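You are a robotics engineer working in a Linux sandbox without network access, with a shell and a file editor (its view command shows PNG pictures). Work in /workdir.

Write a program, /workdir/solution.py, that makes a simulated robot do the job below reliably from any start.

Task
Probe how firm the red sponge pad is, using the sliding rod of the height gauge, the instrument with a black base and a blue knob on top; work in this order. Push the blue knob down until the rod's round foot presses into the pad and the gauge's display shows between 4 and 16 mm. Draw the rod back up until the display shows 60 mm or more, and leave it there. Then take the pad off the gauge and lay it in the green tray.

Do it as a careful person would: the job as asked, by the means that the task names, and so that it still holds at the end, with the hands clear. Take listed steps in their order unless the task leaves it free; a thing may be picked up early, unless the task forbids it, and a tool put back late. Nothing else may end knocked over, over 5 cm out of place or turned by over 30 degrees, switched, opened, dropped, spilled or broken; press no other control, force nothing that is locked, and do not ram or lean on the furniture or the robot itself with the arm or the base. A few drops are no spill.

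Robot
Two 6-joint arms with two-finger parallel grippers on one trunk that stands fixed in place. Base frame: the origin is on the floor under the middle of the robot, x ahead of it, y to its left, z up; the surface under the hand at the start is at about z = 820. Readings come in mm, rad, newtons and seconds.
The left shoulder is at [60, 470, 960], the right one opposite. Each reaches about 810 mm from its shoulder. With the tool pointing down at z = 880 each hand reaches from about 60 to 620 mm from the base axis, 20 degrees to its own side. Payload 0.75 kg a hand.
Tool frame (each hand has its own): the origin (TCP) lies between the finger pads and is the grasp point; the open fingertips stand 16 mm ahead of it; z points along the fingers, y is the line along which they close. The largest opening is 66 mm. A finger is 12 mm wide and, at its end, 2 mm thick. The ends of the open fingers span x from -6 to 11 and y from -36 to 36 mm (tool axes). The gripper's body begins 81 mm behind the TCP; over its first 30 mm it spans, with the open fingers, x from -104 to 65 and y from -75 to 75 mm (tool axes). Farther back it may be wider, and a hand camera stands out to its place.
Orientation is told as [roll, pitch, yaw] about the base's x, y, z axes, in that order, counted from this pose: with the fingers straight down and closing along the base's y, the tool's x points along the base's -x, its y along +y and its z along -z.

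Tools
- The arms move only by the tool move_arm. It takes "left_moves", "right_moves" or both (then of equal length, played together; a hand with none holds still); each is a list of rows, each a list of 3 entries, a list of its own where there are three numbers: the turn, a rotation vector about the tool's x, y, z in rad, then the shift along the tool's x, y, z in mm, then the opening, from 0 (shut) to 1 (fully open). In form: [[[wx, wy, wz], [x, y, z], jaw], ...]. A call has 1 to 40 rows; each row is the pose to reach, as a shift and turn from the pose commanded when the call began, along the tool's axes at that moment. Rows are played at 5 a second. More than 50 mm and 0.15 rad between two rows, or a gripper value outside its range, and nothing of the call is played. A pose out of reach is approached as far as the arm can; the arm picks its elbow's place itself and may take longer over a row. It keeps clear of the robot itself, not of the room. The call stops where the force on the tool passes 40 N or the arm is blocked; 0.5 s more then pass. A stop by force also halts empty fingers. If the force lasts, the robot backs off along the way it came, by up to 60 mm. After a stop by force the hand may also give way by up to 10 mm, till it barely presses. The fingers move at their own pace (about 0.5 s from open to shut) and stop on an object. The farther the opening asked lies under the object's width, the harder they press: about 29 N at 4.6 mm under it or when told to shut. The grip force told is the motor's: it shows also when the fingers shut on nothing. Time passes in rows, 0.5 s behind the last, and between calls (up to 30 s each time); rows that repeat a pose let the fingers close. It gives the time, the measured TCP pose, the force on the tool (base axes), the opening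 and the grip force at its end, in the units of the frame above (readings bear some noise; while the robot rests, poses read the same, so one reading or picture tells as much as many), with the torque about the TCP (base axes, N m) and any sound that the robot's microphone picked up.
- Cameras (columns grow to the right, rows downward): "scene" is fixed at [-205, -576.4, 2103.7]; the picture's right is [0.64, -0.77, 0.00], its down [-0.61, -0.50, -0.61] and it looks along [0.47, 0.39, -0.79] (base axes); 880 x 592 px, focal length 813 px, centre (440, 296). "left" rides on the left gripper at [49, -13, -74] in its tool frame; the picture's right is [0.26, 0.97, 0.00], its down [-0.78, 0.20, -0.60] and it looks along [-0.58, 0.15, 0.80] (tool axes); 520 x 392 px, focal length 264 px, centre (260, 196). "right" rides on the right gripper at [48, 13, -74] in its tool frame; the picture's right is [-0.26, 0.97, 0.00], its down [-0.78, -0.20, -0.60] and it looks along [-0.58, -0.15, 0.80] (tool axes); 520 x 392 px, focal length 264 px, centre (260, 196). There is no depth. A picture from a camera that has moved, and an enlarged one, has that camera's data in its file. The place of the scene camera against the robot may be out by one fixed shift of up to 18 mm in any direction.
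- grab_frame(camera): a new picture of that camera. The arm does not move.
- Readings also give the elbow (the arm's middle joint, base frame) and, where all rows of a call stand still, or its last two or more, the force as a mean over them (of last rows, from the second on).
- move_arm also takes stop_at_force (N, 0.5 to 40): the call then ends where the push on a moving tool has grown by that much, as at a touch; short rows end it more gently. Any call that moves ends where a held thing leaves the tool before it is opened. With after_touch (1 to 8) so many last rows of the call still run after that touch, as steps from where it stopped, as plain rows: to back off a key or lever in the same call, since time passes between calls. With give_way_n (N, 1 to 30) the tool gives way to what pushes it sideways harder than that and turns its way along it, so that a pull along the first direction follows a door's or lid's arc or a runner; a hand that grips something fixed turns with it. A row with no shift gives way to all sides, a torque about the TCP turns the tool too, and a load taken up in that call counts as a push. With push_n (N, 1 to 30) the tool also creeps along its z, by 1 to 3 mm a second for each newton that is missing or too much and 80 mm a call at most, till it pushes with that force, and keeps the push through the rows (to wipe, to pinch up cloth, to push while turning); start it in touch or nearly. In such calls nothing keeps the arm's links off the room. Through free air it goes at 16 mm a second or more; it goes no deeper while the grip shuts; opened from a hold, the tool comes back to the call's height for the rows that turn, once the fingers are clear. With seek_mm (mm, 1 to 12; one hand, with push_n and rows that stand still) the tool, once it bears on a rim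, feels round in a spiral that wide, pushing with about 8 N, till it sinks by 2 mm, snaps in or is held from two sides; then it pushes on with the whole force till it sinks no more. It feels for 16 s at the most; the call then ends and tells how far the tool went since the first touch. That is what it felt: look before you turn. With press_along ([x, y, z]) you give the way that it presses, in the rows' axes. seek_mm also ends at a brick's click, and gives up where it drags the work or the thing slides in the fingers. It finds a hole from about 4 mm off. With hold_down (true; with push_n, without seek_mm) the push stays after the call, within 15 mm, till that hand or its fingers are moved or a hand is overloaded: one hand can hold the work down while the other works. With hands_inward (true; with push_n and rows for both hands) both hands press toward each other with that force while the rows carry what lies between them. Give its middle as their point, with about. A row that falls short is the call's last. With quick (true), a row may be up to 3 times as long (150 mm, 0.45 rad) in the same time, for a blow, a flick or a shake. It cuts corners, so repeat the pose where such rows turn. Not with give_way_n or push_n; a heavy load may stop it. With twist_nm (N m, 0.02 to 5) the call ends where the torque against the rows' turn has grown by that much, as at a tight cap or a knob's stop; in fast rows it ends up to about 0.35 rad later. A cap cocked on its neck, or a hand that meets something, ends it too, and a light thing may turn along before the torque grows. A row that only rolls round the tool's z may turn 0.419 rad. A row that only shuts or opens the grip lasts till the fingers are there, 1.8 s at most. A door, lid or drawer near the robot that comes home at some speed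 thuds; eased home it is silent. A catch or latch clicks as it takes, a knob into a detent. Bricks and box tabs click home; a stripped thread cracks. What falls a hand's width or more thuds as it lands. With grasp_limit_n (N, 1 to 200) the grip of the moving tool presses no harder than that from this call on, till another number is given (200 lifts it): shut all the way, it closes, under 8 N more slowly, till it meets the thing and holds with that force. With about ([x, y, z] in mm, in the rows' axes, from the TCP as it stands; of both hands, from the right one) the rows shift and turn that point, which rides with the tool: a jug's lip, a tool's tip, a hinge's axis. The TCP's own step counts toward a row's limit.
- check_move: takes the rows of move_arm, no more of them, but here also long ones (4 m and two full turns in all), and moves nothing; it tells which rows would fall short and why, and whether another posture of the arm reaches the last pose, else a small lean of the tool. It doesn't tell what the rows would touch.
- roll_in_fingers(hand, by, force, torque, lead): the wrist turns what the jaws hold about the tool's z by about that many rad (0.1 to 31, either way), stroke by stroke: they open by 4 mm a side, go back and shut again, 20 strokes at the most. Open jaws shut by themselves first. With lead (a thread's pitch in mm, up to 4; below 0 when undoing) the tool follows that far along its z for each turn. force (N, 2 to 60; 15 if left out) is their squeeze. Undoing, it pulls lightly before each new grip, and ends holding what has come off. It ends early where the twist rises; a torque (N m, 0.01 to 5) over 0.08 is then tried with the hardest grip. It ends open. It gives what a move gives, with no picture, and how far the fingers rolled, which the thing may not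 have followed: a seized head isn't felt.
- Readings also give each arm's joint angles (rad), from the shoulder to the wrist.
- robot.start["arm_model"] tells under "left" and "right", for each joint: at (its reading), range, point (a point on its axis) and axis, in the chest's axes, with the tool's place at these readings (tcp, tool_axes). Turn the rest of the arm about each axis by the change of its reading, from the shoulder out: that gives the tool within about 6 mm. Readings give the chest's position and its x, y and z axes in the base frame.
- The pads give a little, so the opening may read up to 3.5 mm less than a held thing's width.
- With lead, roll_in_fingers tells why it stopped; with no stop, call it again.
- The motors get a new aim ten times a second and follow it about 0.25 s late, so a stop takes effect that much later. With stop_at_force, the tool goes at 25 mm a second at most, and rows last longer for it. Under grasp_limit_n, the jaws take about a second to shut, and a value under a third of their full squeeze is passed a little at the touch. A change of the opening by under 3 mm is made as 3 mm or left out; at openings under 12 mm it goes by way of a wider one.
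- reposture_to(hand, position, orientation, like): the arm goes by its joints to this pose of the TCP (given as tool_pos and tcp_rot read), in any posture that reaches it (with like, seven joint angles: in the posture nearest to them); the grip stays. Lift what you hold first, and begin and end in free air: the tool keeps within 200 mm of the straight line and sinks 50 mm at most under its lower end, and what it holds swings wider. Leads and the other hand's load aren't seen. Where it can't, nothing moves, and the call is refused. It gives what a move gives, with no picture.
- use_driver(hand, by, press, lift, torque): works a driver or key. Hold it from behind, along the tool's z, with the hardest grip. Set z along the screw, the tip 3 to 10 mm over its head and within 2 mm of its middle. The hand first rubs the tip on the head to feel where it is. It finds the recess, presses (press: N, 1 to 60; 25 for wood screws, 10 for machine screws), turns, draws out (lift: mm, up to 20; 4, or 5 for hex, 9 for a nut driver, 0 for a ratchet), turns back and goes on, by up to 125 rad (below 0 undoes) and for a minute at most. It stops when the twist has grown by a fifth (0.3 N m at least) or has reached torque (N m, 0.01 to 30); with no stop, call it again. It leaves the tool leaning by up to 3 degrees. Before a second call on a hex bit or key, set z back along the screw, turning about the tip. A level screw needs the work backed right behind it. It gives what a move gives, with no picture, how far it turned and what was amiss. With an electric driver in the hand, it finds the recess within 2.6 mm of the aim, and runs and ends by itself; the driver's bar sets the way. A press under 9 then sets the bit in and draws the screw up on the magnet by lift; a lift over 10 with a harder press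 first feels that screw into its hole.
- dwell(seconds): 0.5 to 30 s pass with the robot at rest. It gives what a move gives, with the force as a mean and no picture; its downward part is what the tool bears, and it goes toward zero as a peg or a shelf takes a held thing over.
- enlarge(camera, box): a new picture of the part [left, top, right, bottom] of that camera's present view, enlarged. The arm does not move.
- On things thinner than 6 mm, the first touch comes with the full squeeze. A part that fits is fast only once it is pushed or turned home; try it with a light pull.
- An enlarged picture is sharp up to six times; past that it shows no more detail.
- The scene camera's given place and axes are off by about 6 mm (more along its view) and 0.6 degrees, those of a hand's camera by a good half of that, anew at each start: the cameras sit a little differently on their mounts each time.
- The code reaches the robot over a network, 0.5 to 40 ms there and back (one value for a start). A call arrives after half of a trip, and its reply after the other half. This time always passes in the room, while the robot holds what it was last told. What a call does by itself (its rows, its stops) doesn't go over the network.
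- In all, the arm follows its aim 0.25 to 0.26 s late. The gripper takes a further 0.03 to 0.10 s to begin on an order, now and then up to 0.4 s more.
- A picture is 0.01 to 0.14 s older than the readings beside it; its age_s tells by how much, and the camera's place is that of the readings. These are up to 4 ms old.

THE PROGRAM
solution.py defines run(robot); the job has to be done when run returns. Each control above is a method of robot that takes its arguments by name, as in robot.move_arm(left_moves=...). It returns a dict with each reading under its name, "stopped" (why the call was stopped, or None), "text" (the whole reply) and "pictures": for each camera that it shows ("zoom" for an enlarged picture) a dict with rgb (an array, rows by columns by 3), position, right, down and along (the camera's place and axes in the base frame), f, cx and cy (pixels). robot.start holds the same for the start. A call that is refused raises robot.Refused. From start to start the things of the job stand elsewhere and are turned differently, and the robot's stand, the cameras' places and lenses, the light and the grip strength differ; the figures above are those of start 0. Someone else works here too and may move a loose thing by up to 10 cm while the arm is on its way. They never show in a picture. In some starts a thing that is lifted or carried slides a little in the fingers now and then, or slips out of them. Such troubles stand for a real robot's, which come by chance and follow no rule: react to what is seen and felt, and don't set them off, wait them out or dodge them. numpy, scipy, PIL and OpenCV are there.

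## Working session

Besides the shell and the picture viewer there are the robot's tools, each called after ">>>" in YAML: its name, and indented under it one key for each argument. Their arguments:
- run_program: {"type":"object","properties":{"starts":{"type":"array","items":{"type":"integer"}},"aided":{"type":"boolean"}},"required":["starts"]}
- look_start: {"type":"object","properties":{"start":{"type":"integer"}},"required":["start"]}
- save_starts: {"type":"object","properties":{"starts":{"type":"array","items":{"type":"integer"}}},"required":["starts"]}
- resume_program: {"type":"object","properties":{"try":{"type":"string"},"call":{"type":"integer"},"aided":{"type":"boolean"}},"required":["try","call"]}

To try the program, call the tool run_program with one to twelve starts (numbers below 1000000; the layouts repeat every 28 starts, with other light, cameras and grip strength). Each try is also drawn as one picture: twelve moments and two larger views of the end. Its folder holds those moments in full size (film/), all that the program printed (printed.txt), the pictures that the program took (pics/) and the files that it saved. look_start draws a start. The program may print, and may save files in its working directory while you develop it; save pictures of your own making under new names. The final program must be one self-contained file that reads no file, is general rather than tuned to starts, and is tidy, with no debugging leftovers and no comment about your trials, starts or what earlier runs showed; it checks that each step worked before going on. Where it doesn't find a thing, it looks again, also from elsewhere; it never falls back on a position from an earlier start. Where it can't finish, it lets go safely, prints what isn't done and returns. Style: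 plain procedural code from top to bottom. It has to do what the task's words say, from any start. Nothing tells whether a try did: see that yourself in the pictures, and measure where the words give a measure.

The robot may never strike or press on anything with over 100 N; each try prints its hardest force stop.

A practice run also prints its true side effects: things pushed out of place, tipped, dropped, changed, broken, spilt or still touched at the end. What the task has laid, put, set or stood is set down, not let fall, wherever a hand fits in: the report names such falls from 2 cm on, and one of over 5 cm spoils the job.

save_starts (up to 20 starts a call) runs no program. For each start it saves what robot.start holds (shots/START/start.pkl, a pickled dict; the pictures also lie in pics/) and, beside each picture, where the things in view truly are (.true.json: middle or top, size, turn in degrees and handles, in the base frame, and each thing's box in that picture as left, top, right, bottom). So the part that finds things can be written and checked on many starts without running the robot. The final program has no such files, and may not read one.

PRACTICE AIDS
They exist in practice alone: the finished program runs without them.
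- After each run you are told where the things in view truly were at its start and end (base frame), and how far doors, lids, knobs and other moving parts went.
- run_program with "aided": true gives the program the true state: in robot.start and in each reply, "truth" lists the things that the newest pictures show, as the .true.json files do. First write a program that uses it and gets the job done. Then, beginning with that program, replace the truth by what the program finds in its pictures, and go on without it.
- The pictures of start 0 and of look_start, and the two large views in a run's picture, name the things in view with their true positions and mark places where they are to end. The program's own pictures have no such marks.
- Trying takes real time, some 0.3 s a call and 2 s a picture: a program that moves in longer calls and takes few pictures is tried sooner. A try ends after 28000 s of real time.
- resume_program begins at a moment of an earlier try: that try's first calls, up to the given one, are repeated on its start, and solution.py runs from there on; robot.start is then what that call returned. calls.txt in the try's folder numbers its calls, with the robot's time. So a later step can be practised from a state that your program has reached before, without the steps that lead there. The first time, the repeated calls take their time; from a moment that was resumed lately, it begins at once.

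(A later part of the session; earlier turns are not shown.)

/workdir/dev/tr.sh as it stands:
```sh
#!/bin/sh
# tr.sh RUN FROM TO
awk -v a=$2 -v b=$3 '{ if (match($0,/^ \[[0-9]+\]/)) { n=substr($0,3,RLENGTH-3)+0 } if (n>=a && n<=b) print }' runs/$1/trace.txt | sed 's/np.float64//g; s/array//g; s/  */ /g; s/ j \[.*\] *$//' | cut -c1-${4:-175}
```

```bash
cd /workdir && dev/tr.sh 020_start14 232 263 190; echo ....; dev/tr.sh 020_start20 122 153 190
```

```text
 [232] gauge (([ 529.2, -211.8, 820. ]), (-0.0))
 [232] find green (([332.9, -1.1, 840. ]), (102.6)) 0.81
 [232] find red (([ 401.6, -192.6, 848. ]), (3.1)) 0.99
 [232] find red (([ 407.5, -196.7, 828. ]), (3.3)) 1.0
 pinch ('right', (([-29. , -13. , -4.5]), (45.0), 65))
 [233] t=265.9 r to [ 318.3 -283.3 960.3] err [ 1.5 -3.6 4.2] [-0.1 0.1 -0.6] F [0.7, -0.9, 7.2] w 65.9 0.1
 [234] t=267.1 r to [ 340.2 -258.6 910.3] err [-0.4 0.2 -1.2] [-0.2 0.1 0.4] F [1.6, -0.3, 7.7] w 65.9 0.2
 [235] pad [ 413. -191.7 828.3] [ 0.7 3.2 -0.1] [ 0.3 -0.5 4.9] 1.0 TRUE [413.0, -194.0, 828.0] [829.0, 829.0, 829.0, 827.0]
 [236] t=268.3 r to [ 359.4 -237.6 881.8] err [-4.5 -2.1 -3.6] [-0.5 0.7 -0.2] F [-9.3, -7.8, 3.4] w 65.9 0.1
 [237] pad [ 413.4 -191.9 828.5] [ 0.4 -0.2 0.2] [ 0.2 -0.4 5. ] 1.0 TRUE [413.0, -194.0, 828.0] [829.0, 829.0, 829.0, 827.0]
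 [238] t=269.3 r to [ 369. -227.2 862.1] err [-0.1 -0.1 0. ] [0.1 0.2 0.4] F [-9.8, -7.4, 3.3] w 65.9 0.1
 [239] pad [ 413.2 -191.9 827.7] [-0.2 -0. -0.8] [ 0.1 -0.5 5. ] 0.98 TRUE [413.0, -194.0, 828.0] [829.0, 829.0, 829.0, 827.0]
 [240] t=270.4 r to [ 375.2 -219.5 847.3] err [-0.5 1. 0.3] [-0. 0. 0.] F [-9.2, -8.6, 2.7] w 65.9 0.0
 [241] t=271.4 r to [ 384.2 -208.8 844.3] err [ 0.7 -1. -0.5] [-0.2 -0.2 -0.2] F [-10.1, -8.8, 4.8] w 65.9 0.0
 touch None
 [242] t=273.1 r to [ 386.7 -207. 838.7] err [0. 0. 0.] [0. 0. 0.] F [-9.0, -7.7, 14.5] w 65.9 0.2
 [243] t=274.4 r to [ 386.7 -207. 838.7] err [-1.7 4.8 0.1] [ 0.5 -0.1 0.2] F [3.1, 1.9, 1.8] w 49.6 1.0 j [ 19. 18. -30.] stopped in row 1 (right hand): the held thing left the tool; the co
 [244] t=275.3 r to [ 385. -202.2 838.8] err [-0.6 -0.4 -0.2] [-0.3 0.1 0. ] F [0.6, 0.7, 2.8] w 32.0 4.2 j [ 17. 18. -29.] stopped in row 2 (right hand): the held thing left the tool; the c
 [244] hold right offset [4.8 1.8 0.4] TRUE [413.0, -194.0, 828.0] [829.0, 829.0, 829.0, 827.0]
 [245] t=277.1 r to [ 369.1 -224.3 976.6] err [ -2.5 -1.8 -10.4] [-0.8 1.2 0.2] F [0.1, 1.3, -10.1] w 31.4 1.7
 [246] t=277.8 r to [ 369.1 -224.3 976.6] err [ 0.8 -1.9 -0.6] [-0.3 0.1 -0.2] F [1.2, -0.4, -11.1] w 31.4 1.2
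 [246] hold right offset [ 5.7 4.8 -0.3] TRUE [413.0, -194.0, 828.0] [829.0, 829.0, 829.0, 827.0]
 [247] t=278.7 r to [ 361.6 -218.8 931.6] err [ 4.7 4.4 19.6] [ 1.7 -1.9 0.2] F [1.4, -1.1, 7.2] w 31.4 1.9
 [248] t=279.6 r to [ 361.6 -218.8 931.6] err [ 0.2 0.1 -0.7] [ 0. -0.2 -0.3] F [0.9, 1.2, 8.2] w 31.4 1.8
 [248] hold right offset [ 5.7 4.8 -0.3] TRUE [413.0, -194.0, 828.0] [829.0, 829.0, 829.0, 827.0]
 [249] t=280.5 r to [ 361.6 -218.8 976.6] err [ -2.3 -1.1 -19.8] [-1.7 1.8 0. ] F [0.8, 1.3, -11.2] w 31.4 1.7
 [250] t=281.2 r to [ 361.6 -218.8 976.6] err [-1.7 0.4 0.7] [0.1 0.2 0.1] F [0.5, 3.5, -9.1] w 31.4 1.9
 [250] hold right offset [ 5.7 4.8 -0.3] TRUE [413.0, -194.0, 828.0] [829.0, 829.0, 829.0, 827.0]
 [251] find green (([332.9, -1. , 840. ]), (102.6)) 0.81
 spot [343.4 -47.9 831. ] yaw 5 dip 85 room [34.2] gap 18 strain 0.2
 [252] t=283.5 r to [318.8 -61.4 976.6] err [ 1.8 -4.2 14.3] [ 0.9 -1.4 -0.1] F [-7.7, -15.0, -4.5] w 31.4 1.2
 [253] t=284.2 r to [318.8 -61.4 976.6] err [-0.3 -1.4 1.3] [-0.2 -0.4 -0.1] F [-7.0, -12.5, -0.4] w 31.4 1.9
 [253] hold right offset [ 5.7 4.8 -0.3] TRUE [391.0, -213.0, 940.0] [910.0, 956.0, 963.0, 931.0]
 [254] find green (([332.6, -0. , 840. ]), (102.6)) 0.66
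 [255] sag 60 TRUE [349.0, -52.0, 941.0] [910.0, 956.0, 963.0, 932.0]
 [256] t=285.9 r to [359.1 -13.7 923.8] err [-2.3 4.6 -1.1] [0.2 0.2 0.4] F [-13.3, -19.7, -4.2] w 31.4 1.6
 [257] t=287.4 r to [343.9 -31.7 910.7] err [ 0.4 0.1 -19. ] [-1.8 1. -0.2] F [12.4, 20.0, -1.1] w 31.7 1.3
 [258] t=288.1 r to [332.6 -45. 892.3] err [ 2.2 -0.1 1. ] [ 0. 0.1 -0.1] F [12.5, 18.5, -1.4] w 31.7 1.1
 [259] t=289.1 r to [322.6 -56.9 870.9] err [ 1.5 -1.2 0.4] [ 0.1 0.2 -0.1] F [12.8, 18.0, -3.2] w 31.4 0.1
 [260] t=290.4 r to [324.1 -58.1 871.3] err [-1.1 0.6 0.7] [-0.1 -0.3 0.1] F [11.1, 17.9, -3.1] w 26.2 0.0
 [261] t=291.9 r to [323. -57.5 872. ] err [-1. 0.4 -0.6] [ 0.5 0.1 -0.1] F [9.9, 18.0, -3.9] w 19.5 0.0
 [262] t=293.3 r to [322. -57.1 871.4] err [ 0.3 -0.9 -0.5] [-0.1 -0.1 0. ] F [5.2, 9.0, -6.3] w 13.4 0.0
 [262] hold None offset None TRUE [349.0, -52.0, 941.0] [910.0, 956.0, 963.0, 932.0]
 !! check_hold the pad is not in the fingers
T: the pad is not in the fingers [262]
 [263] t=295.0 r to [322.3 -58. 870.9] err [-0.2 0.2 0.5] [0.1 0.1 0. ] F [4.7, 8.6, -5.3] w 65.3 0.0
....
 [122] gauge (([ 521.8, -215.6, 820. ]), (0.0))
 [122] find green (([298.4, 51.7, 840. ]), (79.7)) 0.99
 [122] find red (([ 396.5, -188.1, 848. ]), (71.7)) 1.0
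 [122] find red (([ 402. , -191.8, 828. ]), (71.6)) 1.0
 pinch ('right', (([-29. , 13. , -4.5]), (-45.0), 65))
 [123] t=143.4 r to [ 306.2 -256.5 962.9] err [ 1.7 -2.5 5.8] [ 0.1 0.1 -0.8] F [1.1, 0.2, 7.2] w 65.5 0.0
 [124] t=144.3 r to [ 335.7 -241.8 912.9] err [-0.9 2.1 -0. ] [-0.1 -0.1 0.8] F [0.7, 1.4, 6.8] w 65.5 0.0
 [125] pad [ 412.4 -187.3 827. ] [-3.7 1.6 -3.9] [ 0.5 0.1 70.4] 0.96 TRUE [414.0, -185.0, 828.0] [829.0, 829.0, 829.0, 827.0]
 [126] t=145.6 r to [ 354.6 -227.4 881.2] err [-3.1 -4. -4.4] [-0.8 0.7 0. ] F [-9.5, -7.7, 3.1] w 65.5 0.1
 [127] pad [ 414.6 -188.2 827.2] [ 2.3 -0.8 0.1] [ 0. -0.1 70.4] 0.89 TRUE [414.0, -185.0, 828.0] [829.0, 829.0, 829.0, 827.0]
 [128] t=146.6 r to [ 369.3 -222.2 861. ] err [-0.2 0.6 -0.1] [-0. 0.1 -0.2] F [-9.0, -8.6, 3.5] w 65.5 0.0
 [129] pad [ 415.2 -188.7 827.7] [ 0.6 -0.6 0.5] [ 0. -0.1 70.5] 0.72 TRUE [414.0, -185.0, 828.0] [829.0, 829.0, 829.0, 827.0]
 [130] t=147.8 r to [ 379. -218.5 847.6] err [0.4 0.1 0.2] [ 0.2 -0.1 -0.2] F [-9.7, -7.6, 4.0] w 65.5 0.0
 [131] t=148.8 r to [ 391.6 -212.5 844.6] err [0.8 1.5 0.9] [ 0.2 -0.2 0.3] F [-10.7, -8.1, 2.2] w 65.5 0.2
 touch None
 [132] t=150.5 r to [ 395.3 -209.7 839.1] err [0. 0. 0.] [0. 0. 0.] F [-4.7, -4.0, 12.5] w 65.5 0.1
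 [133] t=152.7 r to [ 395.3 -209.7 839.1] err [ 0.8 1. -0.2] [ 0.4 -0.2 -0.4] F [-5.7, -3.5, 8.1] w 49.0 1.8
 [134] t=154.2 r to [ 396.1 -208.7 838.9] err [-1.3 2.4 -0.2] [0.3 0. 0.1] F [-5.3, 0.1, 8.1] w 31.4 3.1
 [134] hold right offset [14. 2.8 3. ] TRUE [414.0, -185.0, 828.0] [829.0, 829.0, 829.0, 827.0]
 [135] t=156.0 r to [ 372.4 -222.7 976.6] err [ 0.5 -5.1 -20.3] [-1.9 1.7 -0.3] F [0.3, -1.3, -10.5] w 31.9 0.8
 [136] t=156.7 r to [ 372.4 -222.7 976.6] err [-0.5 -0.9 0.6] [-0.1 0.3 0.1] F [1.8, 0.8, -8.7] w 31.9 0.4
 [137] t=158.2 r to [ 371.9 -223.6 977.2] err [-0.1 0.9 1.4] [ 0.3 -0.1 -0.1] F [5.7, 4.2, -4.8] w 25.3 1.0
 [137] hold right offset [13.2 3.1 -0.3] TRUE [414.0, -185.0, 828.0] [829.0, 829.0, 829.0, 827.0]
 [138] t=159.4 r to [ 374.8 -241.5 931.6] err [ 1.5 3.6 16.3] [ 1.3 -1.9 0.1] F [2.0, 2.5, 6.7] w 25.3 1.0
 [139] t=160.2 r to [ 374.8 -241.5 931.6] err [ 0.7 -0.3 0.7] [ 0.3 -0.2 0.1] F [-0.2, 1.6, 7.3] w 25.3 1.5
 [139] hold right offset [13.2 3.1 -0.3] TRUE [414.0, -185.0, 828.0] [829.0, 829.0, 829.0, 827.0]
 [140] t=161.2 r to [ 374.8 -241.5 976.6] err [ -1.8 -2.2 -18. ] [-1.2 2. 0.3] F [1.6, 0.4, -8.9] w 25.3 1.5
 [141] t=161.9 r to [ 374.8 -241.5 976.6] err [-0.2 0.5 0.8] [-0.4 0.2 -0.4] F [3.2, 0.5, -7.7] w 25.3 1.2
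 [141] hold right offset [13.2 3.1 -0.3] TRUE [414.0, -185.0, 828.0] [829.0, 829.0, 829.0, 827.0]
 [142] find green (([298.3, 51.7, 840. ]), (79.7)) 0.99
 spot [302.6 75.4 831. ] yaw 110 dip 65 room [35.1] gap 31 strain 0.0
 [143] t=165.1 r to [312.2 43.3 976.6] err [ 1.8 -3.6 14.6] [ 0.5 -1.9 -0.1] F [-8.4, -18.1, -5.3] w 25.3 1.4
 [144] t=165.9 r to [312.2 43.3 976.6] err [-1.9 1.8 0.5] [-0. 0. 0.3] F [-10.1, -19.1, -4.9] w 25.3 1.1
 [144] hold right offset [13.2 3.1 -0.3] TRUE [376.0, -227.0, 928.0] [938.0, 924.0, 926.0, 939.0]
 [145] find green (([298.4, 52.4, 840. ]), (79.8)) 0.61
 [146] sag 80 TRUE [304.0, 59.0, 927.0] [935.0, 922.0, 924.0, 937.0]
 [147] t=167.4 r to [335.7 94.8 923.4] err [-1. 0.7 0.6] [0. 0.2 0.4] F [-11.8, -22.9, -1.9] w 25.2 1.3
 [148] t=168.3 r to [325.9 73.4 910.4] err [ -0. 1.3 -24.1] [-1.9 1.1 -0. ] F [12.0, 24.5, -1.9] w 24.8 0.0
 [149] t=169.1 r to [318.7 57.4 891.9] err [1. 0.4 1.7] [ 0.1 -0. -0.1] F [9.6, 21.9, -1.7] w 24.8 0.1
 [150] t=170.0 r to [312.2 43.3 870.6] err [ 0.3 -0.7 0.6] [ 0.1 -0. -0.1] F [9.7, 20.3, -4.5] w 24.8 0.0
 [151] t=171.5 r to [312.5 42.6 871.2] err [-0.6 0. 0.5] [0.1 0. 0. ] F [8.0, 16.9, -3.6] w 19.8 0.1
 [152] t=173.1 r to [311.9 42.6 871.7] err [ 1. -0.7 -0.7] [ 0.1 -0.4 -0.1] F [9.2, 17.9, -4.2] w 12.8 0.0
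 [152] hold None offset None TRUE [304.0, 59.0, 927.0] [935.0, 922.0, 924.0, 937.0]
 !! check_hold the pad is not in the fingers
T: the pad is not in the fingers [152]
 [153] t=174.8 r to [312.9 41.9 871. ] err [-0.5 -0.3 0.2] [-0.1 0.1 -0. ] F [9.8, 18.3, -4.3] w 65.7 0.0
```

```bash
cd /workdir && dev/tr.sh 020_start8 56 76 170; echo ....; dev/tr.sh 020_start2 54 84 170
```

```text
 [57] t=66.0 r to [ 300.7 -470.5 1158.2] err [-1.6 -2.9 -3. ] [ 2.5 -0.2 0.4] F [1.4, 0.1, -7.6] w 65.9 0.0
 [58] gauge (([ 601.7, -212.5, 820. ]), (-0.3))
 [58] find green (([415.6, 46.8, 840. ]), (138.8)) 1.0
 [58] find red (([449.4, 4.1, 848. ]), (44.1)) 1.0
 [58] find red (([454.7, 4.3, 831. ]), (44.1)) 1.0
 pinch ('left', (([29. , 13. , -4.5]), (-135.0), 80))
 [59] t=69.3 l to [467.8 128.2 963.4] err [ 0.3 3.9 -1. ] [ 0.7 -0.1 0.8] F [-19.8, 14.0, -7.4] w 65.9 0.0
 [60] t=70.2 l to [467.3 95.2 913.4] err [-1.8 0.8 0.1] [ 0.6 0.3 -0.9] F [-18.5, 16.3, -2.2] w 65.9 0.0
 [61] pad [440.6 9.6 823. ] [-14. 5.3 -8. ] [ 1.8 -2.5 45.1] 0.95 TRUE [437.0, 6.0, 832.0] [833.0, 833.0, 833.0, 831.0]
 [62] t=71.4 l to [451.7 74. 878.9] err [ 2.6 -2.9 1.5] [-0.8 -0.2 -0.2] F [-8.7, 8.4, 3.0] w 65.9 0.1
 [63] pad [439.9 7.8 825.4] [-0.7 -1.8 2.5] [ 1.5 -2.6 44.9] 0.93 TRUE [437.0, 6.0, 832.0] [833.0, 833.0, 833.0, 831.0]
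 [64] t=72.4 l to [451.1 58.3 861.4] err [-1.8 1. -1.6] [0.6 0.3 0. ] F [-17.8, 18.3, 0.9] w 65.9 0.1
 [65] pad [439.7 6.9 825.8] [-0.2 -0.9 0.4] [ 1.2 -2.7 45. ] 0.94 TRUE [437.0, 6.0, 832.0] [833.0, 833.0, 833.0, 831.0]
 [66] t=73.3 l to [450.8 47.4 847.7] err [ 1.7 1.1 -0.1] [ 0.1 0. -0. ] F [-17.8, 18.8, 0.8] w 65.9 0.2
 [67] t=74.2 l to [450.8 33.4 844.7] err [ 1.1 -1.5 0.7] [-0.4 -0.2 -0. ] F [-20.6, 23.2, -1.4] w 65.9 0.1
 touch None
 [68] t=76.0 l to [454.6 28.6 838.4] err [0. 0. 0.] [0. 0. 0.] F [12.1, -11.1, 15.1] w 65.9 0.0
 [69] t=77.7 l to [454.6 28.6 838.4] err [-0.9 -1.8 0. ] [-0.2 0.1 -0.1] F [3.7, -2.6, 12.6] w 49.3 1.9
 [70] t=79.2 l to [453.7 26.8 838.4] err [-0.8 -0.5 0.1] [ 0.1 -0. -0. ] F [-0.9, 2.0, 10.2] w 31.7 2.3
 [70] hold left offset [0. 0. 0.] TRUE [437.0, 6.0, 832.0] [833.0, 833.0, 833.0, 831.0]
 [71] t=80.9 l to [451.4 35.8 972.1] err [ -2.1 2.5 -38.9] [2.7 1.8 0. ] F [-2.3, 1.4, -8.6] w 31.4 1.6
 [72] t=81.8 l to [451.4 35.8 972.1] err [-0. 0.2 0.8] [0.1 0.3 0.1] F [-1.5, 1.9, -8.5] w 31.4 2.2
 [72] hold left offset [-15. 2.7 -5.2] TRUE [437.0, 6.0, 832.0] [833.0, 833.0, 833.0, 831.0]
 [73] find green (([429.3, 46.1, 840. ]), (139.1)) 0.68
 spot none
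 spot none
T: there is no place within reach for the pad [73]
 [74] t=84.3 l to [451.4 36. 849.6] err [ 5.4 -4.3 32.1] [-2.2 -2.1 0.4] F [5.2, -5.5, 6.9] w 31.4 1.8
 [75] t=85.4 l to [451.4 36. 849.6] err [1. 0.2 1.2] [-0.2 -0.2 -0.4] F [5.3, -4.4, 5.7] w 31.4 1.9
 touch None
....
 [54] t=64.8 r to [ 300.5 -470.5 1158.6] err [-6.3 0.8 3.4] [ 1.5 -0.9 0.2] F [-7.8, 1.2, -10.4] w 65.9 0.0
 [55] gauge (([ 536.5, -200.7, 820. ]), (0.0))
 [55] find green (([332.5, 207.7, 840. ]), (92.1)) 0.89
 [55] find red (([ 429. , -166.9, 848. ]), (88.9)) 0.79
 [55] find red (([ 435.6, -170.2, 828. ]), (88.7)) 0.91
 pinch ('left', (([29. , 13. , -4.5]), (-135.0), 50))
 [56] t=68.7 l to [352. -66.6 958.4] err [-1.3 5.7 -8.9] [1.6 0.3 0.4] F [-6.4, 15.7, 0.9] w 66.1 0.0
 [57] t=69.6 l to [374.9 -90.4 908.4] err [-4.1 -1.8 1.2] [-0.1 -0.2 -0.5] F [-9.0, 17.4, 0.3] w 66.1 0.1
 [58] pad [ 430.7 -176.1 828. ] [-4.8 -5.9 0. ] [ 1.1 0.4 88.9] 1.0 TRUE [431.0, -178.0, 828.0] [827.0, 829.0, 829.0, 829.0]
 [59] t=70.8 l to [ 388. -115.2 880.6] err [ 2.1 -3.3 0.4] [-0.4 0. -0.4] F [-11.5, 22.0, 0.3] w 66.1 0.1
 [60] pad [ 431.2 -175.3 828.8] [0.4 0.8 0.7] [ 1.3 0.3 88.8] 0.91 TRUE [431.0, -178.0, 828.0] [827.0, 829.0, 829.0, 829.0]
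 [61] t=71.8 l to [ 398.4 -124.4 861.4] err [-1. 0.1 -0.1] [0.1 0. 0.2] F [-12.1, 24.3, 1.3] w 66.1 0.0
 [62] pad [ 432.2 -174.9 828.9] [1. 0.5 0.1] [ 1.1 0.4 88.9] 0.9 TRUE [431.0, -178.0, 828.0] [827.0, 829.0, 829.0, 829.0]
 [63] t=72.8 l to [ 406.1 -131.2 847.4] err [ 0.2 -1.1 -0.2] [ 0.1 -0.2 0.1] F [-13.8, 25.6, 1.4] w 66.1 0.0
 [64] t=73.7 l to [ 415.8 -141.3 844.4] err [-1. -0.1 0.3] [-0. -0. 0.] F [-15.0, 28.2, 1.6] w 66.1 0.0
 touch None
 [65] t=75.5 l to [ 416.9 -144.1 839.7] err [0. 0. 0.] [0. 0. 0.] F [2.6, -7.6, 9.2] w 66.1 0.1
 [66] t=77.5 l to [ 416.9 -144.1 839.7] err [ 1.9 0.4 -0.6] [-0.2 -0.4 -0.3] F [6.3, -17.3, 10.8] w 48.8 2.6
 [67] t=78.9 l to [ 418.8 -143.7 839.1] err [1.1 0.8 0.5] [-0.1 0.2 0.1] F [-8.0, 14.7, -0.6] w 32.2 3.1 j [-15. 39. 25.] stopped in row 2 (left hand): the held thing lef
 [67] hold left offset [0. 0. 0.] TRUE [431.0, -178.0, 828.0] [827.0, 829.0, 829.0, 829.0]
 [68] t=80.0 l to [ 400.5 -125.4 907.2] err [ 0.7 -0.5 -15.9] [ 0.7 0.1 -0.1] F [13.6, -27.2, -2.3] w 31.9 1.9
 [69] t=80.7 l to [ 400.5 -125.4 907.2] err [-0.7 1.6 -4.1] [0.7 0.3 0.1] F [12.0, -22.1, -3.9] w 31.9 1.8
 [69] hold left offset [-3.4 -4.6 0.9] TRUE [431.0, -178.0, 828.0] [827.0, 829.0, 829.0, 829.0]
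 [70] t=82.1 l to [ 395.2 -166.1 931.2] err [-2.4 1.7 23.8] [-1.4 -0.8 1.1] F [-9.2, 12.2, -0.4] w 31.9 2.1
 [71] t=82.9 l to [ 395.2 -166.1 931.2] err [-2.2 1.5 17.3] [-1.2 -0.7 0.4] F [-6.8, 9.5, 1.6] w 31.9 1.5
 [72] t=83.6 l to [ 395.2 -166.1 931.2] err [-1.8 1.5 -1.4] [-0.1 0.1 0.2] F [-8.5, 12.0, 0.0] w 31.9 2.3
 [72] hold left offset [-3.4 -4.6 0.9] TRUE [431.0, -178.0, 828.0] [827.0, 829.0, 829.0, 829.0]
 [73] t=84.3 l to [ 395.2 -166.1 976.2] err [ -1.7 1.4 -47.2] [-0.1 0.1 0.2] F [-7.9, 12.0, 1.6] w 31.9 2.1
 [74] t=85.0 l to [ 395.2 -166.1 976.2] err [ -1.8 1.8 -46.8] [0.1 0.1 0.2] F [-1.9, 2.8, 1.7] w 31.9 1.8
 [75] t=85.7 l to [ 395.2 -166.1 976.2] err [ -2.3 2.9 -47.8] [0.5 0.3 0.2] F [-2.5, 2.4, 0.5] w 31.9 1.9
 [76] t=86.4 l to [ 395.2 -166.1 976.2] err [ -2. 3.4 -47.9] [0.6 0.3 0.2] F [0.4, -2.5, -1.6] w 31.9 1.5
T: the left arm falls short [76]
 [77] t=88.1 l to [ 393.2 -162.7 850.8] err [-0.1 1.2 -4.1] [ 0.6 0.4 -0. ] F [13.9, -23.6, -1.2] w 31.9 1.9
 touch None
 [78] t=89.8 l to [ 394.9 -163.9 844. ] err [0. 0. 0.] [0. 0. 0.] F [10.8, -17.5, 4.3] w 31.9 2.1
 [79] t=90.5 l to [ 394.9 -163.9 850. ] err [ 0. 0.1 -6. ] [0. 0. 0.] F [13.0, -22.3, 0.7] w 31.9 2.2
 [80] t=91.3 l to [ 394.9 -163.8 850. ] err [-1.1 1.6 -6. ] [ 0.7 0.3 -0.2] F [-6.7, 9.5, -3.9] w 31.9 1.9
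 [81] t=92.0 l to [ 393.8 -162.2 850. ] err [-0.4 0.9 -4.8] [0.4 0.2 0.1] F [-1.5, 1.8, -4.9] w 31.9 2.1
 [82] t=92.7 l to [ 393.4 -161.3 851.2] err [-0.3 1.1 -5.2] [ 0.3 0.2 -0.1] F [6.3, -10.3, -4.7] w 31.9 1.9
 [83] t=93.4 l to [ 393.1 -160.2 852. ] err [ 0.1 -0.2 0.3] [0.2 0. 0. ] F [-5.4, 9.3, -6.3] w 31.7 1.9
 [84] t=94.9 l to [ 393.2 -160.4 852.3] err [-0.3 0.1 1.5] [ 0. -0. -0.1] F [-5.4, 8.5, -6.1] w 65.7 0.1
```

```bash
cd /workdir && grep "gauge (" runs/020_start17/trace.txt | sed 's/np.float64//g; s/array//g' | cut -c1-60 | awk 'NR%2==1' | tr '\n' ' '; echo; dev/tr.sh 020_start17 62 92 170
```

```text
 [1]   gauge (([ 603. , -259.7,  820. ]), (-0.1))  [34]   gauge (([ 603. , -259.7,  820. ]), (0.1))  [64]   gauge (([ 603. , -259.7,  820. ]), (0.1))  [103]   gauge (([ 602.9, -259.7,  820. ]), (-0.7))  [129]   gauge (([ 603. , -259.7,  820. ]), (-0.8))  [159]   gauge (([ 603. , -259.7,  820. ]), (-0.7))  [216]   gauge (([ 603. , -259.7,  820. ]), (-0.7))  [239]   gauge (([ 602.9, -259.7,  820. ]), (-0.8))  [269]   gauge (([ 607.2, -253.8,  820. ]), (-3.0))  [296]   gauge (([ 607.2, -253.8,  820. ]), (-2.9))  [357]   gauge (([ 607.2, -253.8,  820. ]), (-3.0)) 
 [63] t=77.0 r to [ 300.5 -470.3 1158.6] err [-2.4 -3.6 -1.6] [ 2.2 -0.9 0.3] F [2.2, 0.4, -7.0] w 65.7 0.1
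 [64] gauge (([ 603. , -259.7, 820. ]), (0.1))
 [64] find green (([452.7, 84.4, 840. ]), (46.9)) 0.96
 [64] find red (([ 529.8, -112.5, 848. ]), (74.8)) 1.0
 [64] find red (([ 535., -117., 828.]), (74.9)) 1.0
 pinch ('right', (([-29. , 13. , -4.5]), (-45.0), 60))
 [65] t=80.2 r to [ 404.8 -182.5 960.3] err [ 0.4 -6.5 7.1] [-0.7 -0.4 -0.6] F [-8.1, -8.7, -1.4] w 65.7 0.1
 [66] t=81.2 r to [ 433.5 -166. 910.3] err [-2.1 0.4 1.2] [-0.3 -0. 0.1] F [-10.7, -7.7, 0.5] w 65.7 0.0
 [67] pad [ 516.2 -123.6 819. ] [ 4.3 -15.7 -9.8] [ 1. 0.8 74.2] 0.99 TRUE [513.0, -120.0, 828.0] [829.0, 829.0, 829.0, 827.0]
 [68] t=82.5 r to [ 460.1 -168. 873.2] err [ 0.4 1.7 -0.7] [ 0.2 -0.3 0.3] F [-10.0, -8.0, 2.6] w 65.7 0.1
 [69] pad [ 515.7 -122.8 821.5] [-0.5 0.9 2.5] [ 0.6 0.8 74.3] 0.86 TRUE [513.0, -120.0, 828.0] [829.0, 829.0, 829.0, 827.0]
 [70] t=83.5 r to [ 471.9 -160.4 855.6] err [ 0. -0.3 -0.2] [0.1 0.2 0.1] F [-10.2, -7.4, 2.8] w 65.7 0.1
 [71] pad [ 515.4 -121.8 822.5] [-0.3 1. 1.1] [ 0.7 0.9 74.3] 0.81 TRUE [513.0, -120.0, 828.0] [829.0, 829.0, 829.0, 827.0]
 [72] t=84.5 r to [ 480.3 -154.5 842.8] err [ 1.2 -1.1 -0.4] [-0. 0.2 -0.4] F [-10.2, -7.6, 3.5] w 65.7 0.2
 [73] t=85.4 r to [ 492.5 -147.7 839.8] err [-2.9 0.8 1.6] [ 0.5 0.4 -0.7] F [-23.2, -15.1, 7.0] w 65.2 0.1
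 touch None
 [74] t=87.2 r to [ 489.9 -146.4 841.3] err [0. 0. 0.] [0. 0. 0.] F [-21.2, -12.7, 7.7] w 65.2 0.2
 [75] t=89.4 r to [ 489.9 -146.4 841.3] err [3.7 1. 0.2] [-0.6 -1. 1. ] F [-9.4, -7.2, 3.5] w 50.0 1.4
 [76] t=91.1 r to [ 493.6 -145.4 841.5] err [0.2 0. 0.1] [0. 0. 0.] F [-3.6, -3.5, 5.3] w 33.0 2.3
 [76] hold right offset [-23.1 9. 0.8] TRUE [513.0, -120.0, 828.0] [829.0, 829.0, 829.0, 827.0]
 [77] t=92.8 r to [ 490.8 -149. 971.1] err [ -1.2 -1. -23.9] [-1.6 1.8 0.1] F [-0.5, 1.5, -7.9] w 32.3 0.9
 [78] t=93.5 r to [ 490.8 -149. 971.1] err [0. 0.2 0.4] [0.1 0.1 0.3] F [0.1, 1.3, -8.1] w 32.3 1.3
 [78] hold right offset [-19.5 -4.8 -5.5] TRUE [513.0, -120.0, 828.0] [829.0, 829.0, 829.0, 827.0]
 [79] find green (([452.7, 84.4, 840. ]), (46.9)) 0.97
 spot [432.2 62.5 831. ] yaw 80 dip 65 room [34.3] gap 20 strain 2.5
 [80] t=96.2 r to [390.4 28.5 971.1] err [ 2.2 -2.3 21.7] [ 1.3 -1.7 -0.2] F [-9.3, -17.7, -4.2] w 32.3 0.9
 [81] t=97.1 r to [390.4 28.5 971.1] err [ 0.7 0.4 -0.4] [-0.3 -0.2 -0.2] F [-6.2, -11.2, -1.0] w 32.3 1.3
 [81] hold right offset [-19.5 -4.8 -5.5] TRUE [516.0, -118.0, 943.0] [924.0, 939.0, 953.0, 952.0]
 [82] find green (([453.4, 85.4, 840. ]), (46.9)) 0.59
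 [83] sag 60 TRUE [412.0, 64.0, 940.0] [921.0, 936.0, 951.0, 949.0]
 [84] t=98.6 r to [418.8 48.1 905.2] err [-1.6 2. 0.8] [ 0. -0.4 0.5] F [-13.1, -19.5, -1.4] w 32.3 1.2
 [85] t=99.5 r to [404.4 38.2 886.8] err [ 1.1 -1.9 -23.1] [-1.6 1.3 -0.5] F [13.3, 22.1, -3.7] w 32.2 1.9
 [86] t=100.3 r to [391.6 29.3 865.5] err [-0.2 0.2 1.3] [-0.3 0.2 -0.1] F [12.1, 20.1, -3.2] w 32.2 1.1
 [86] hold right offset [-19.5 -4.8 -5.5] TRUE [412.0, 64.0, 940.0] [921.0, 936.0, 951.0, 949.0]
 [87] t=101.0 r to [391.6 29.3 847.5] err [ 1.1 3.3 17.2] [ 1.4 -0.8 0.2] F [5.1, 8.0, 2.7] w 32.2 1.0
 [88] t=101.7 r to [391.6 29.3 847.5] err [0.3 1.9 9.5] [ 1.3 -0.8 0.2] F [1.6, 3.0, 5.4] w 32.2 0.8
 [89] t=102.4 r to [391.6 29.3 847.5] err [-0.8 -1.2 -0.4] [-0.2 -0. -0.1] F [-8.9, -16.7, 2.8] w 32.5 1.7
 [89] hold right offset [-19.5 -4.8 -5.5] TRUE [412.0, 64.0, 940.0] [921.0, 936.0, 951.0, 949.0]
 touch None
 [90] t=104.1 r to [391.8 30.1 842.9] err [0. 0. 0.] [0. 0. 0.] F [-3.5, -4.7, 7.9] w 32.8 1.9
 [91] t=104.8 r to [391.8 30.1 848.9] err [-0.3 -1. -6.4] [-0.3 0.2 -0.1] F [-6.4, -10.1, 4.9] w 32.8 2.3
 [92] t=105.5 r to [391.5 29.1 848.5] err [-1.7 -1.3 -6.9] [-0.6 0.3 -0.1] F [-4.2, -7.4, 0.9] w 32.8 2.0
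```

```bash
cd /workdir && dev/tr.sh 020_start17 239 290 170
```

```text
 [239] gauge (([ 602.9, -259.7, 820. ]), (-0.8))
 [239] find green (([433.9, 85.9, 840. ]), (45.3)) 0.86
 [239] find red (([453. , -61.3, 848. ]), (73.3)) 0.49
 [239] find red (([456.7, -64.8, 828. ]), (73.2)) 0.52
 pinch ('right', (([-29. , -13. , -4.5]), (45.0), 65))
 [240] t=277.1 r to [ 490.3 -193.9 957.7] err [-0.6 -6.7 1.9] [-0.8 -0. -0.5] F [-17.9, -6.9, -2.8] w 65.9 0.1
 [241] t=278.0 r to [ 474.7 -164.8 907.7] err [3.9 0.2 1.8] [ 0.3 -0.3 0.1] F [2.3, 0.9, 5.8] w 65.9 0.0
 [242] pad [429.1 -65.3 849.4] [-10.5 9.9 23.7] [ 35.3 -13.1 66.8] 1.0 TRUE [431.0, -64.0, 856.0] [856.0, 881.0, 855.0, 831.0]
 [243] t=281.6 r to [ 300.5 -470.3 1158.6] err [ 3.3 3.7 -10.8] [0.6 1.3 0.7] F [1.3, 0.2, -6.8] w 65.9 0.0
 [244] gauge (([ 607.2, -253.8, 820. ]), (-3.0))
 [244] find green (([433.9, 85.9, 840. ]), (45.3)) 0.86
 [244] find red (([453. , -61.3, 848. ]), (73.3)) 0.48
 [244] find red (([456.7, -64.8, 828. ]), (73.2)) 0.53
 sweep [452.8 -61.1 848. ] ('right', ([ 0.2, 0.2, -0.9]), ([ 435.4, -159.6, 820. ]), ([406.8, -22.6, 867. ]), ([483.4, -86.8, 867. ]))
The pad does not lie free and flat; pushing it clear.
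 [245] t=284.6 r to [ 416.7 -171.8 944.4] err [ 1.4 -9.4 7. ] [-0.9 -0.7 -1.1] F [-10.7, -7.4, -0.6] w 19.7 0.0
 [246] t=285.3 r to [ 416.7 -171.8 944.4] err [ 0.9 0.3 -0.5] [-0.2 -0. 0.2] F [-9.3, -9.8, -0.4] w 19.7 0.1
 [247] t=286.2 r to [ 416.7 -171.8 879.4] err [3. 4. 4.6] [ 0.7 -0.6 0.3] F [1.5, 1.6, 6.1] w 19.7 0.1
 [248] t=286.9 r to [ 416.7 -171.8 846.4] err [0.8 1. 0.5] [-0.1 -0.1 0.2] F [1.9, -0.3, 4.5] w 19.7 0.1
 touch None
 [250] t=290.4 r to [ 417.4 -171.1 836.6] err [0. 0. 0.] [0. 0. 0.] F [-0.3, -1.2, 10.2] w 19.7 0.1
 [251] t=291.5 r to [ 416.7 -171.8 946.6] err [ -4.2 -2. -23.6] [-1.5 2.1 -0.2] F [0.6, 0.0, -7.6] w 19.7 0.1
 [252] t=293.4 r to [353.4 -70.8 943.6] err [ 2.8 -1. 18. ] [ 1.1 -1.3 -0.3] F [-8.3, -12.5, -3.3] w 19.7 0.0
 [253] t=294.1 r to [353.4 -70.8 943.6] err [2. 1.7 4.5] [ 0.4 -0.7 -0.1] F [1.8, 1.5, 5.5] w 19.7 0.2
 [254] t=294.8 r to [353.4 -70.8 943.6] err [-0.8 1.6 0.3] [0.2 0.1 0.3] F [0.4, 0.3, 5.9] w 19.7 0.1
 [255] t=295.9 r to [381.1 -42. 913.6] err [-5.3 -3.2 -5.3] [-1. 0.6 0.3] F [-10.0, -12.1, 0.1] w 19.7 0.1
 [256] t=296.6 r to [381.1 -42. 913.6] err [ 1.2 -0.6 -1.2] [-0.1 0.2 -0.2] F [-9.8, -11.2, 0.1] w 19.7 0.0
 [257] t=297.6 r to [388.1 -34.8 883.6] err [-0.2 1.3 1.2] [ 0.3 0.1 -0. ] F [-9.6, -12.5, 1.5] w 19.7 0.1
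 [258] t=298.7 r to [403.4 -47.6 883.6] err [2.1 1.3 1.2] [ 0.1 -0.3 0. ] F [-3.3, -3.4, 3.3] w 19.7 0.1
 [259] t=299.6 r to [418.7 -60.5 883.6] err [ 0.1 1.4 -2.2] [ 0.2 -0.2 0. ] F [3.2, 4.6, 3.0] w 19.7 0.1
 [260] t=300.7 r to [434. -73.3 883.6] err [-1.9 -1.4 -3.4] [-0.6 0.2 0.2] F [-9.7, -8.2, -2.0] w 19.7 0.1
 [261] t=301.8 r to [449.3 -86.2 883.6] err [ 0.1 -0.1 1.9] [-0.1 0.2 0. ] F [-11.3, -9.9, -1.3] w 19.7 0.1
 [262] t=302.7 r to [464.7 -99. 883.6] err [-0.7 -0.1 2.6] [ 0.3 0.1 -0. ] F [-12.9, -11.3, 0.2] w 19.7 0.2
 [263] t=303.4 r to [464. -99.1 926.2] err [ -0.6 0. -23.9] [-1.3 1.6 0.2] F [0.7, 0.9, -7.4] w 19.7 0.0
 [264] t=305.8 r to [463.4 -99.1 902.3] err [ 0.5 -0.7 0.9] [-0.2 -0.2 -0.1] F [1.3, -1.0, -0.6] w 65.9 0.0
 [265] t=306.7 r to [463.9 -99.8 931.2] err [-0.6 -0.5 0.2] [ 0.4 -0. -0.3] F [1.0, 0.2, -8.6] w 65.9 0.0
 [266] t=307.8 r to [ 442.1 -123. 1026.4] err [-1.5 -0.1 1.6] [ 0.2 -0.2 0.1] F [1.0, 0.9, -7.6] w 65.9 0.1
swept [267] TRUE [459.0, -63.0, 828.0] [829.0, 829.0, 829.0, 827.0]
 [268] t=310.3 r to [ 300.5 -470.3 1158.6] err [-0.5 -4.2 0.8] [ 1.9 -0.5 0.3] F [2.0, 0.2, -6.7] w 65.9 0.1
 [269] gauge (([ 607.2, -253.8, 820. ]), (-3.0))
 [269] find green (([434.1, 85.8, 840. ]), (45.5)) 0.94
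 [269] find red (([476.3, -55.3, 848. ]), (51.3)) 0.79
 [269] find red (([481.1, -59.3, 828. ]), (51.2)) 0.83
 pinch ('right', (([-29. , -13. , -4.5]), (45.0), 65))
 [270] t=313.9 r to [ 466.5 -198.8 957.7] err [ 1.6 -7.1 7.7] [-0.9 -0.8 -0.9] F [-13.5, -6.3, -2.4] w 65.9 0.1
 [271] t=314.8 r to [ 463. -166. 907.7] err [2.6 2.2 5. ] [ 0.3 -0.6 0.4] F [2.4, -0.1, 4.2] w 65.9 0.0
 [272] pad [455.4 -63.6 820.6] [-8.6 6.2 -5.1] [ 0.9 2.4 51. ] 1.0 TRUE [459.0, -63.0, 828.0] [829.0, 829.0, 829.0, 827.0]
 [273] t=316.2 r to [ 451.8 -133.7 875.6] err [-1.3 -0.4 -3.9] [-0.2 0.3 0.1] F [-13.8, -9.5, 0.0] w 65.9 0.0
 [274] pad [458. -65. 823.7] [ 2.6 -1.3 3.1] [ 0.7 2.5 50.9] 0.98 TRUE [459.0, -63.0, 828.0] [829.0, 829.0, 829.0, 827.0]
 [275] t=317.1 r to [ 452.9 -121. 858.8] err [-1.2 -1.1 -0.7] [-0.1 0.2 0.3] F [-13.6, -10.2, 2.2] w 65.9 0.0
 [276] pad [458.1 -65.3 824.1] [ 0.1 -0.3 0.3] [ 0.5 2.1 50.8] 0.95 TRUE [459.0, -63.0, 828.0] [829.0, 829.0, 829.0, 827.0]
 [277] t=318.1 r to [ 451.8 -111.4 845. ] err [0.5 0.3 0.1] [-0.1 -0. -0.2] F [-11.5, -9.0, 4.3] w 65.9 0.0
 [278] t=319.0 r to [450.4 -97.5 842. ] err [-0.5 0.3 -0.3] [-0. 0.1 -0.4] F [-13.4, -10.8, 2.8] w 65.9 0.1
 touch None
 [279] t=320.7 r to [451.8 -95.9 837.2] err [0. 0. 0.] [0. 0. 0.] F [-9.4, -9.5, 10.7] w 65.9 0.2
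 [280] t=322.5 r to [451.8 -95.9 837.2] err [-0.1 1. -0.2] [ 0.4 0.1 -0.1] F [2.6, 2.8, 1.2] w 50.8 3.0 j [ 27. 54. -74.] stopped in row 4 (right hand): the held thing le
 [281] t=324.2 r to [451.7 -94.9 837. ] err [-0.2 -0.3 0.1] [-0.1 0.1 0. ] F [-3.4, -3.1, -0.9] w 33.3 3.2
 [281] hold right offset [-17.1 -10.5 -2.3] TRUE [459.0, -63.0, 828.0] [829.0, 829.0, 829.0, 827.0]
 [283] t=327.5 r to [448.1 -98.9 923.7] err [0.1 0. 0. ] [0. 0. 0.] F [-1.8, -2.7, -0.7] w 26.0 0.1
 [284] t=329.0 r to [448.2 -98.9 923.7] err [-0.2 0.6 0.2] [0.2 0.1 0. ] F [-1.3, -0.3, -0.2] w 20.2 0.0
 [285] t=330.3 r to [448. -98.3 923.9] err [ 0.1 -0.1 0. ] [ 0. -0.1 0.1] F [-3.3, -2.1, 0.4] w 13.2 0.0
 [285] hold None offset None TRUE [459.0, -63.0, 828.0] [829.0, 829.0, 829.0, 827.0]
 !! check_hold the pad is not in the fingers
 [285] t=330.3 r to [450.4 -99.8 973. ] err [ -2.3 1.4 -49.1] [-1.1 1.7 0.2] F [-3.3, -2.1, 0.4] w 13.2 0.0
 !! move the pad is not in the fingers
T: the pad is not in the fingers [285]
 [286] t=332.0 r to [448.1 -98.4 923.9] err [ 0. -0.2 -0.3] [-0.1 -0. 0. ] F [5.1, 4.4, 1.7] w 65.7 0.1
 [287] t=332.9 r to [448.1 -98.6 951.6] err [ -1.7 -1.4 -16.7] [-1. 1.4 -0. ] F [0.3, 1.7, -7.5] w 65.7 0.0
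 [288] t=333.8 r to [448.1 -98.6 951.6] err [0.2 0.2 0.4] [-0. 0.2 -0. ] F [2.6, 2.8, -6.2] w 65.7 0.1
 [289] t=334.9 r to [ 455.7 -138.5 1043.3] err [-1.4 0.7 1. ] [ 0.6 -0.1 0.2] F [1.0, 0.7, -7.9] w 65.7 0.1
 [290] t=338.0 r to [ 300.5 -470.3 1158.6] err [-3.2 -2.5 1.9] [ 1.8 -0.8 0.3] F [2.1, 0.7, -6.7] w 65.7 0.0
```

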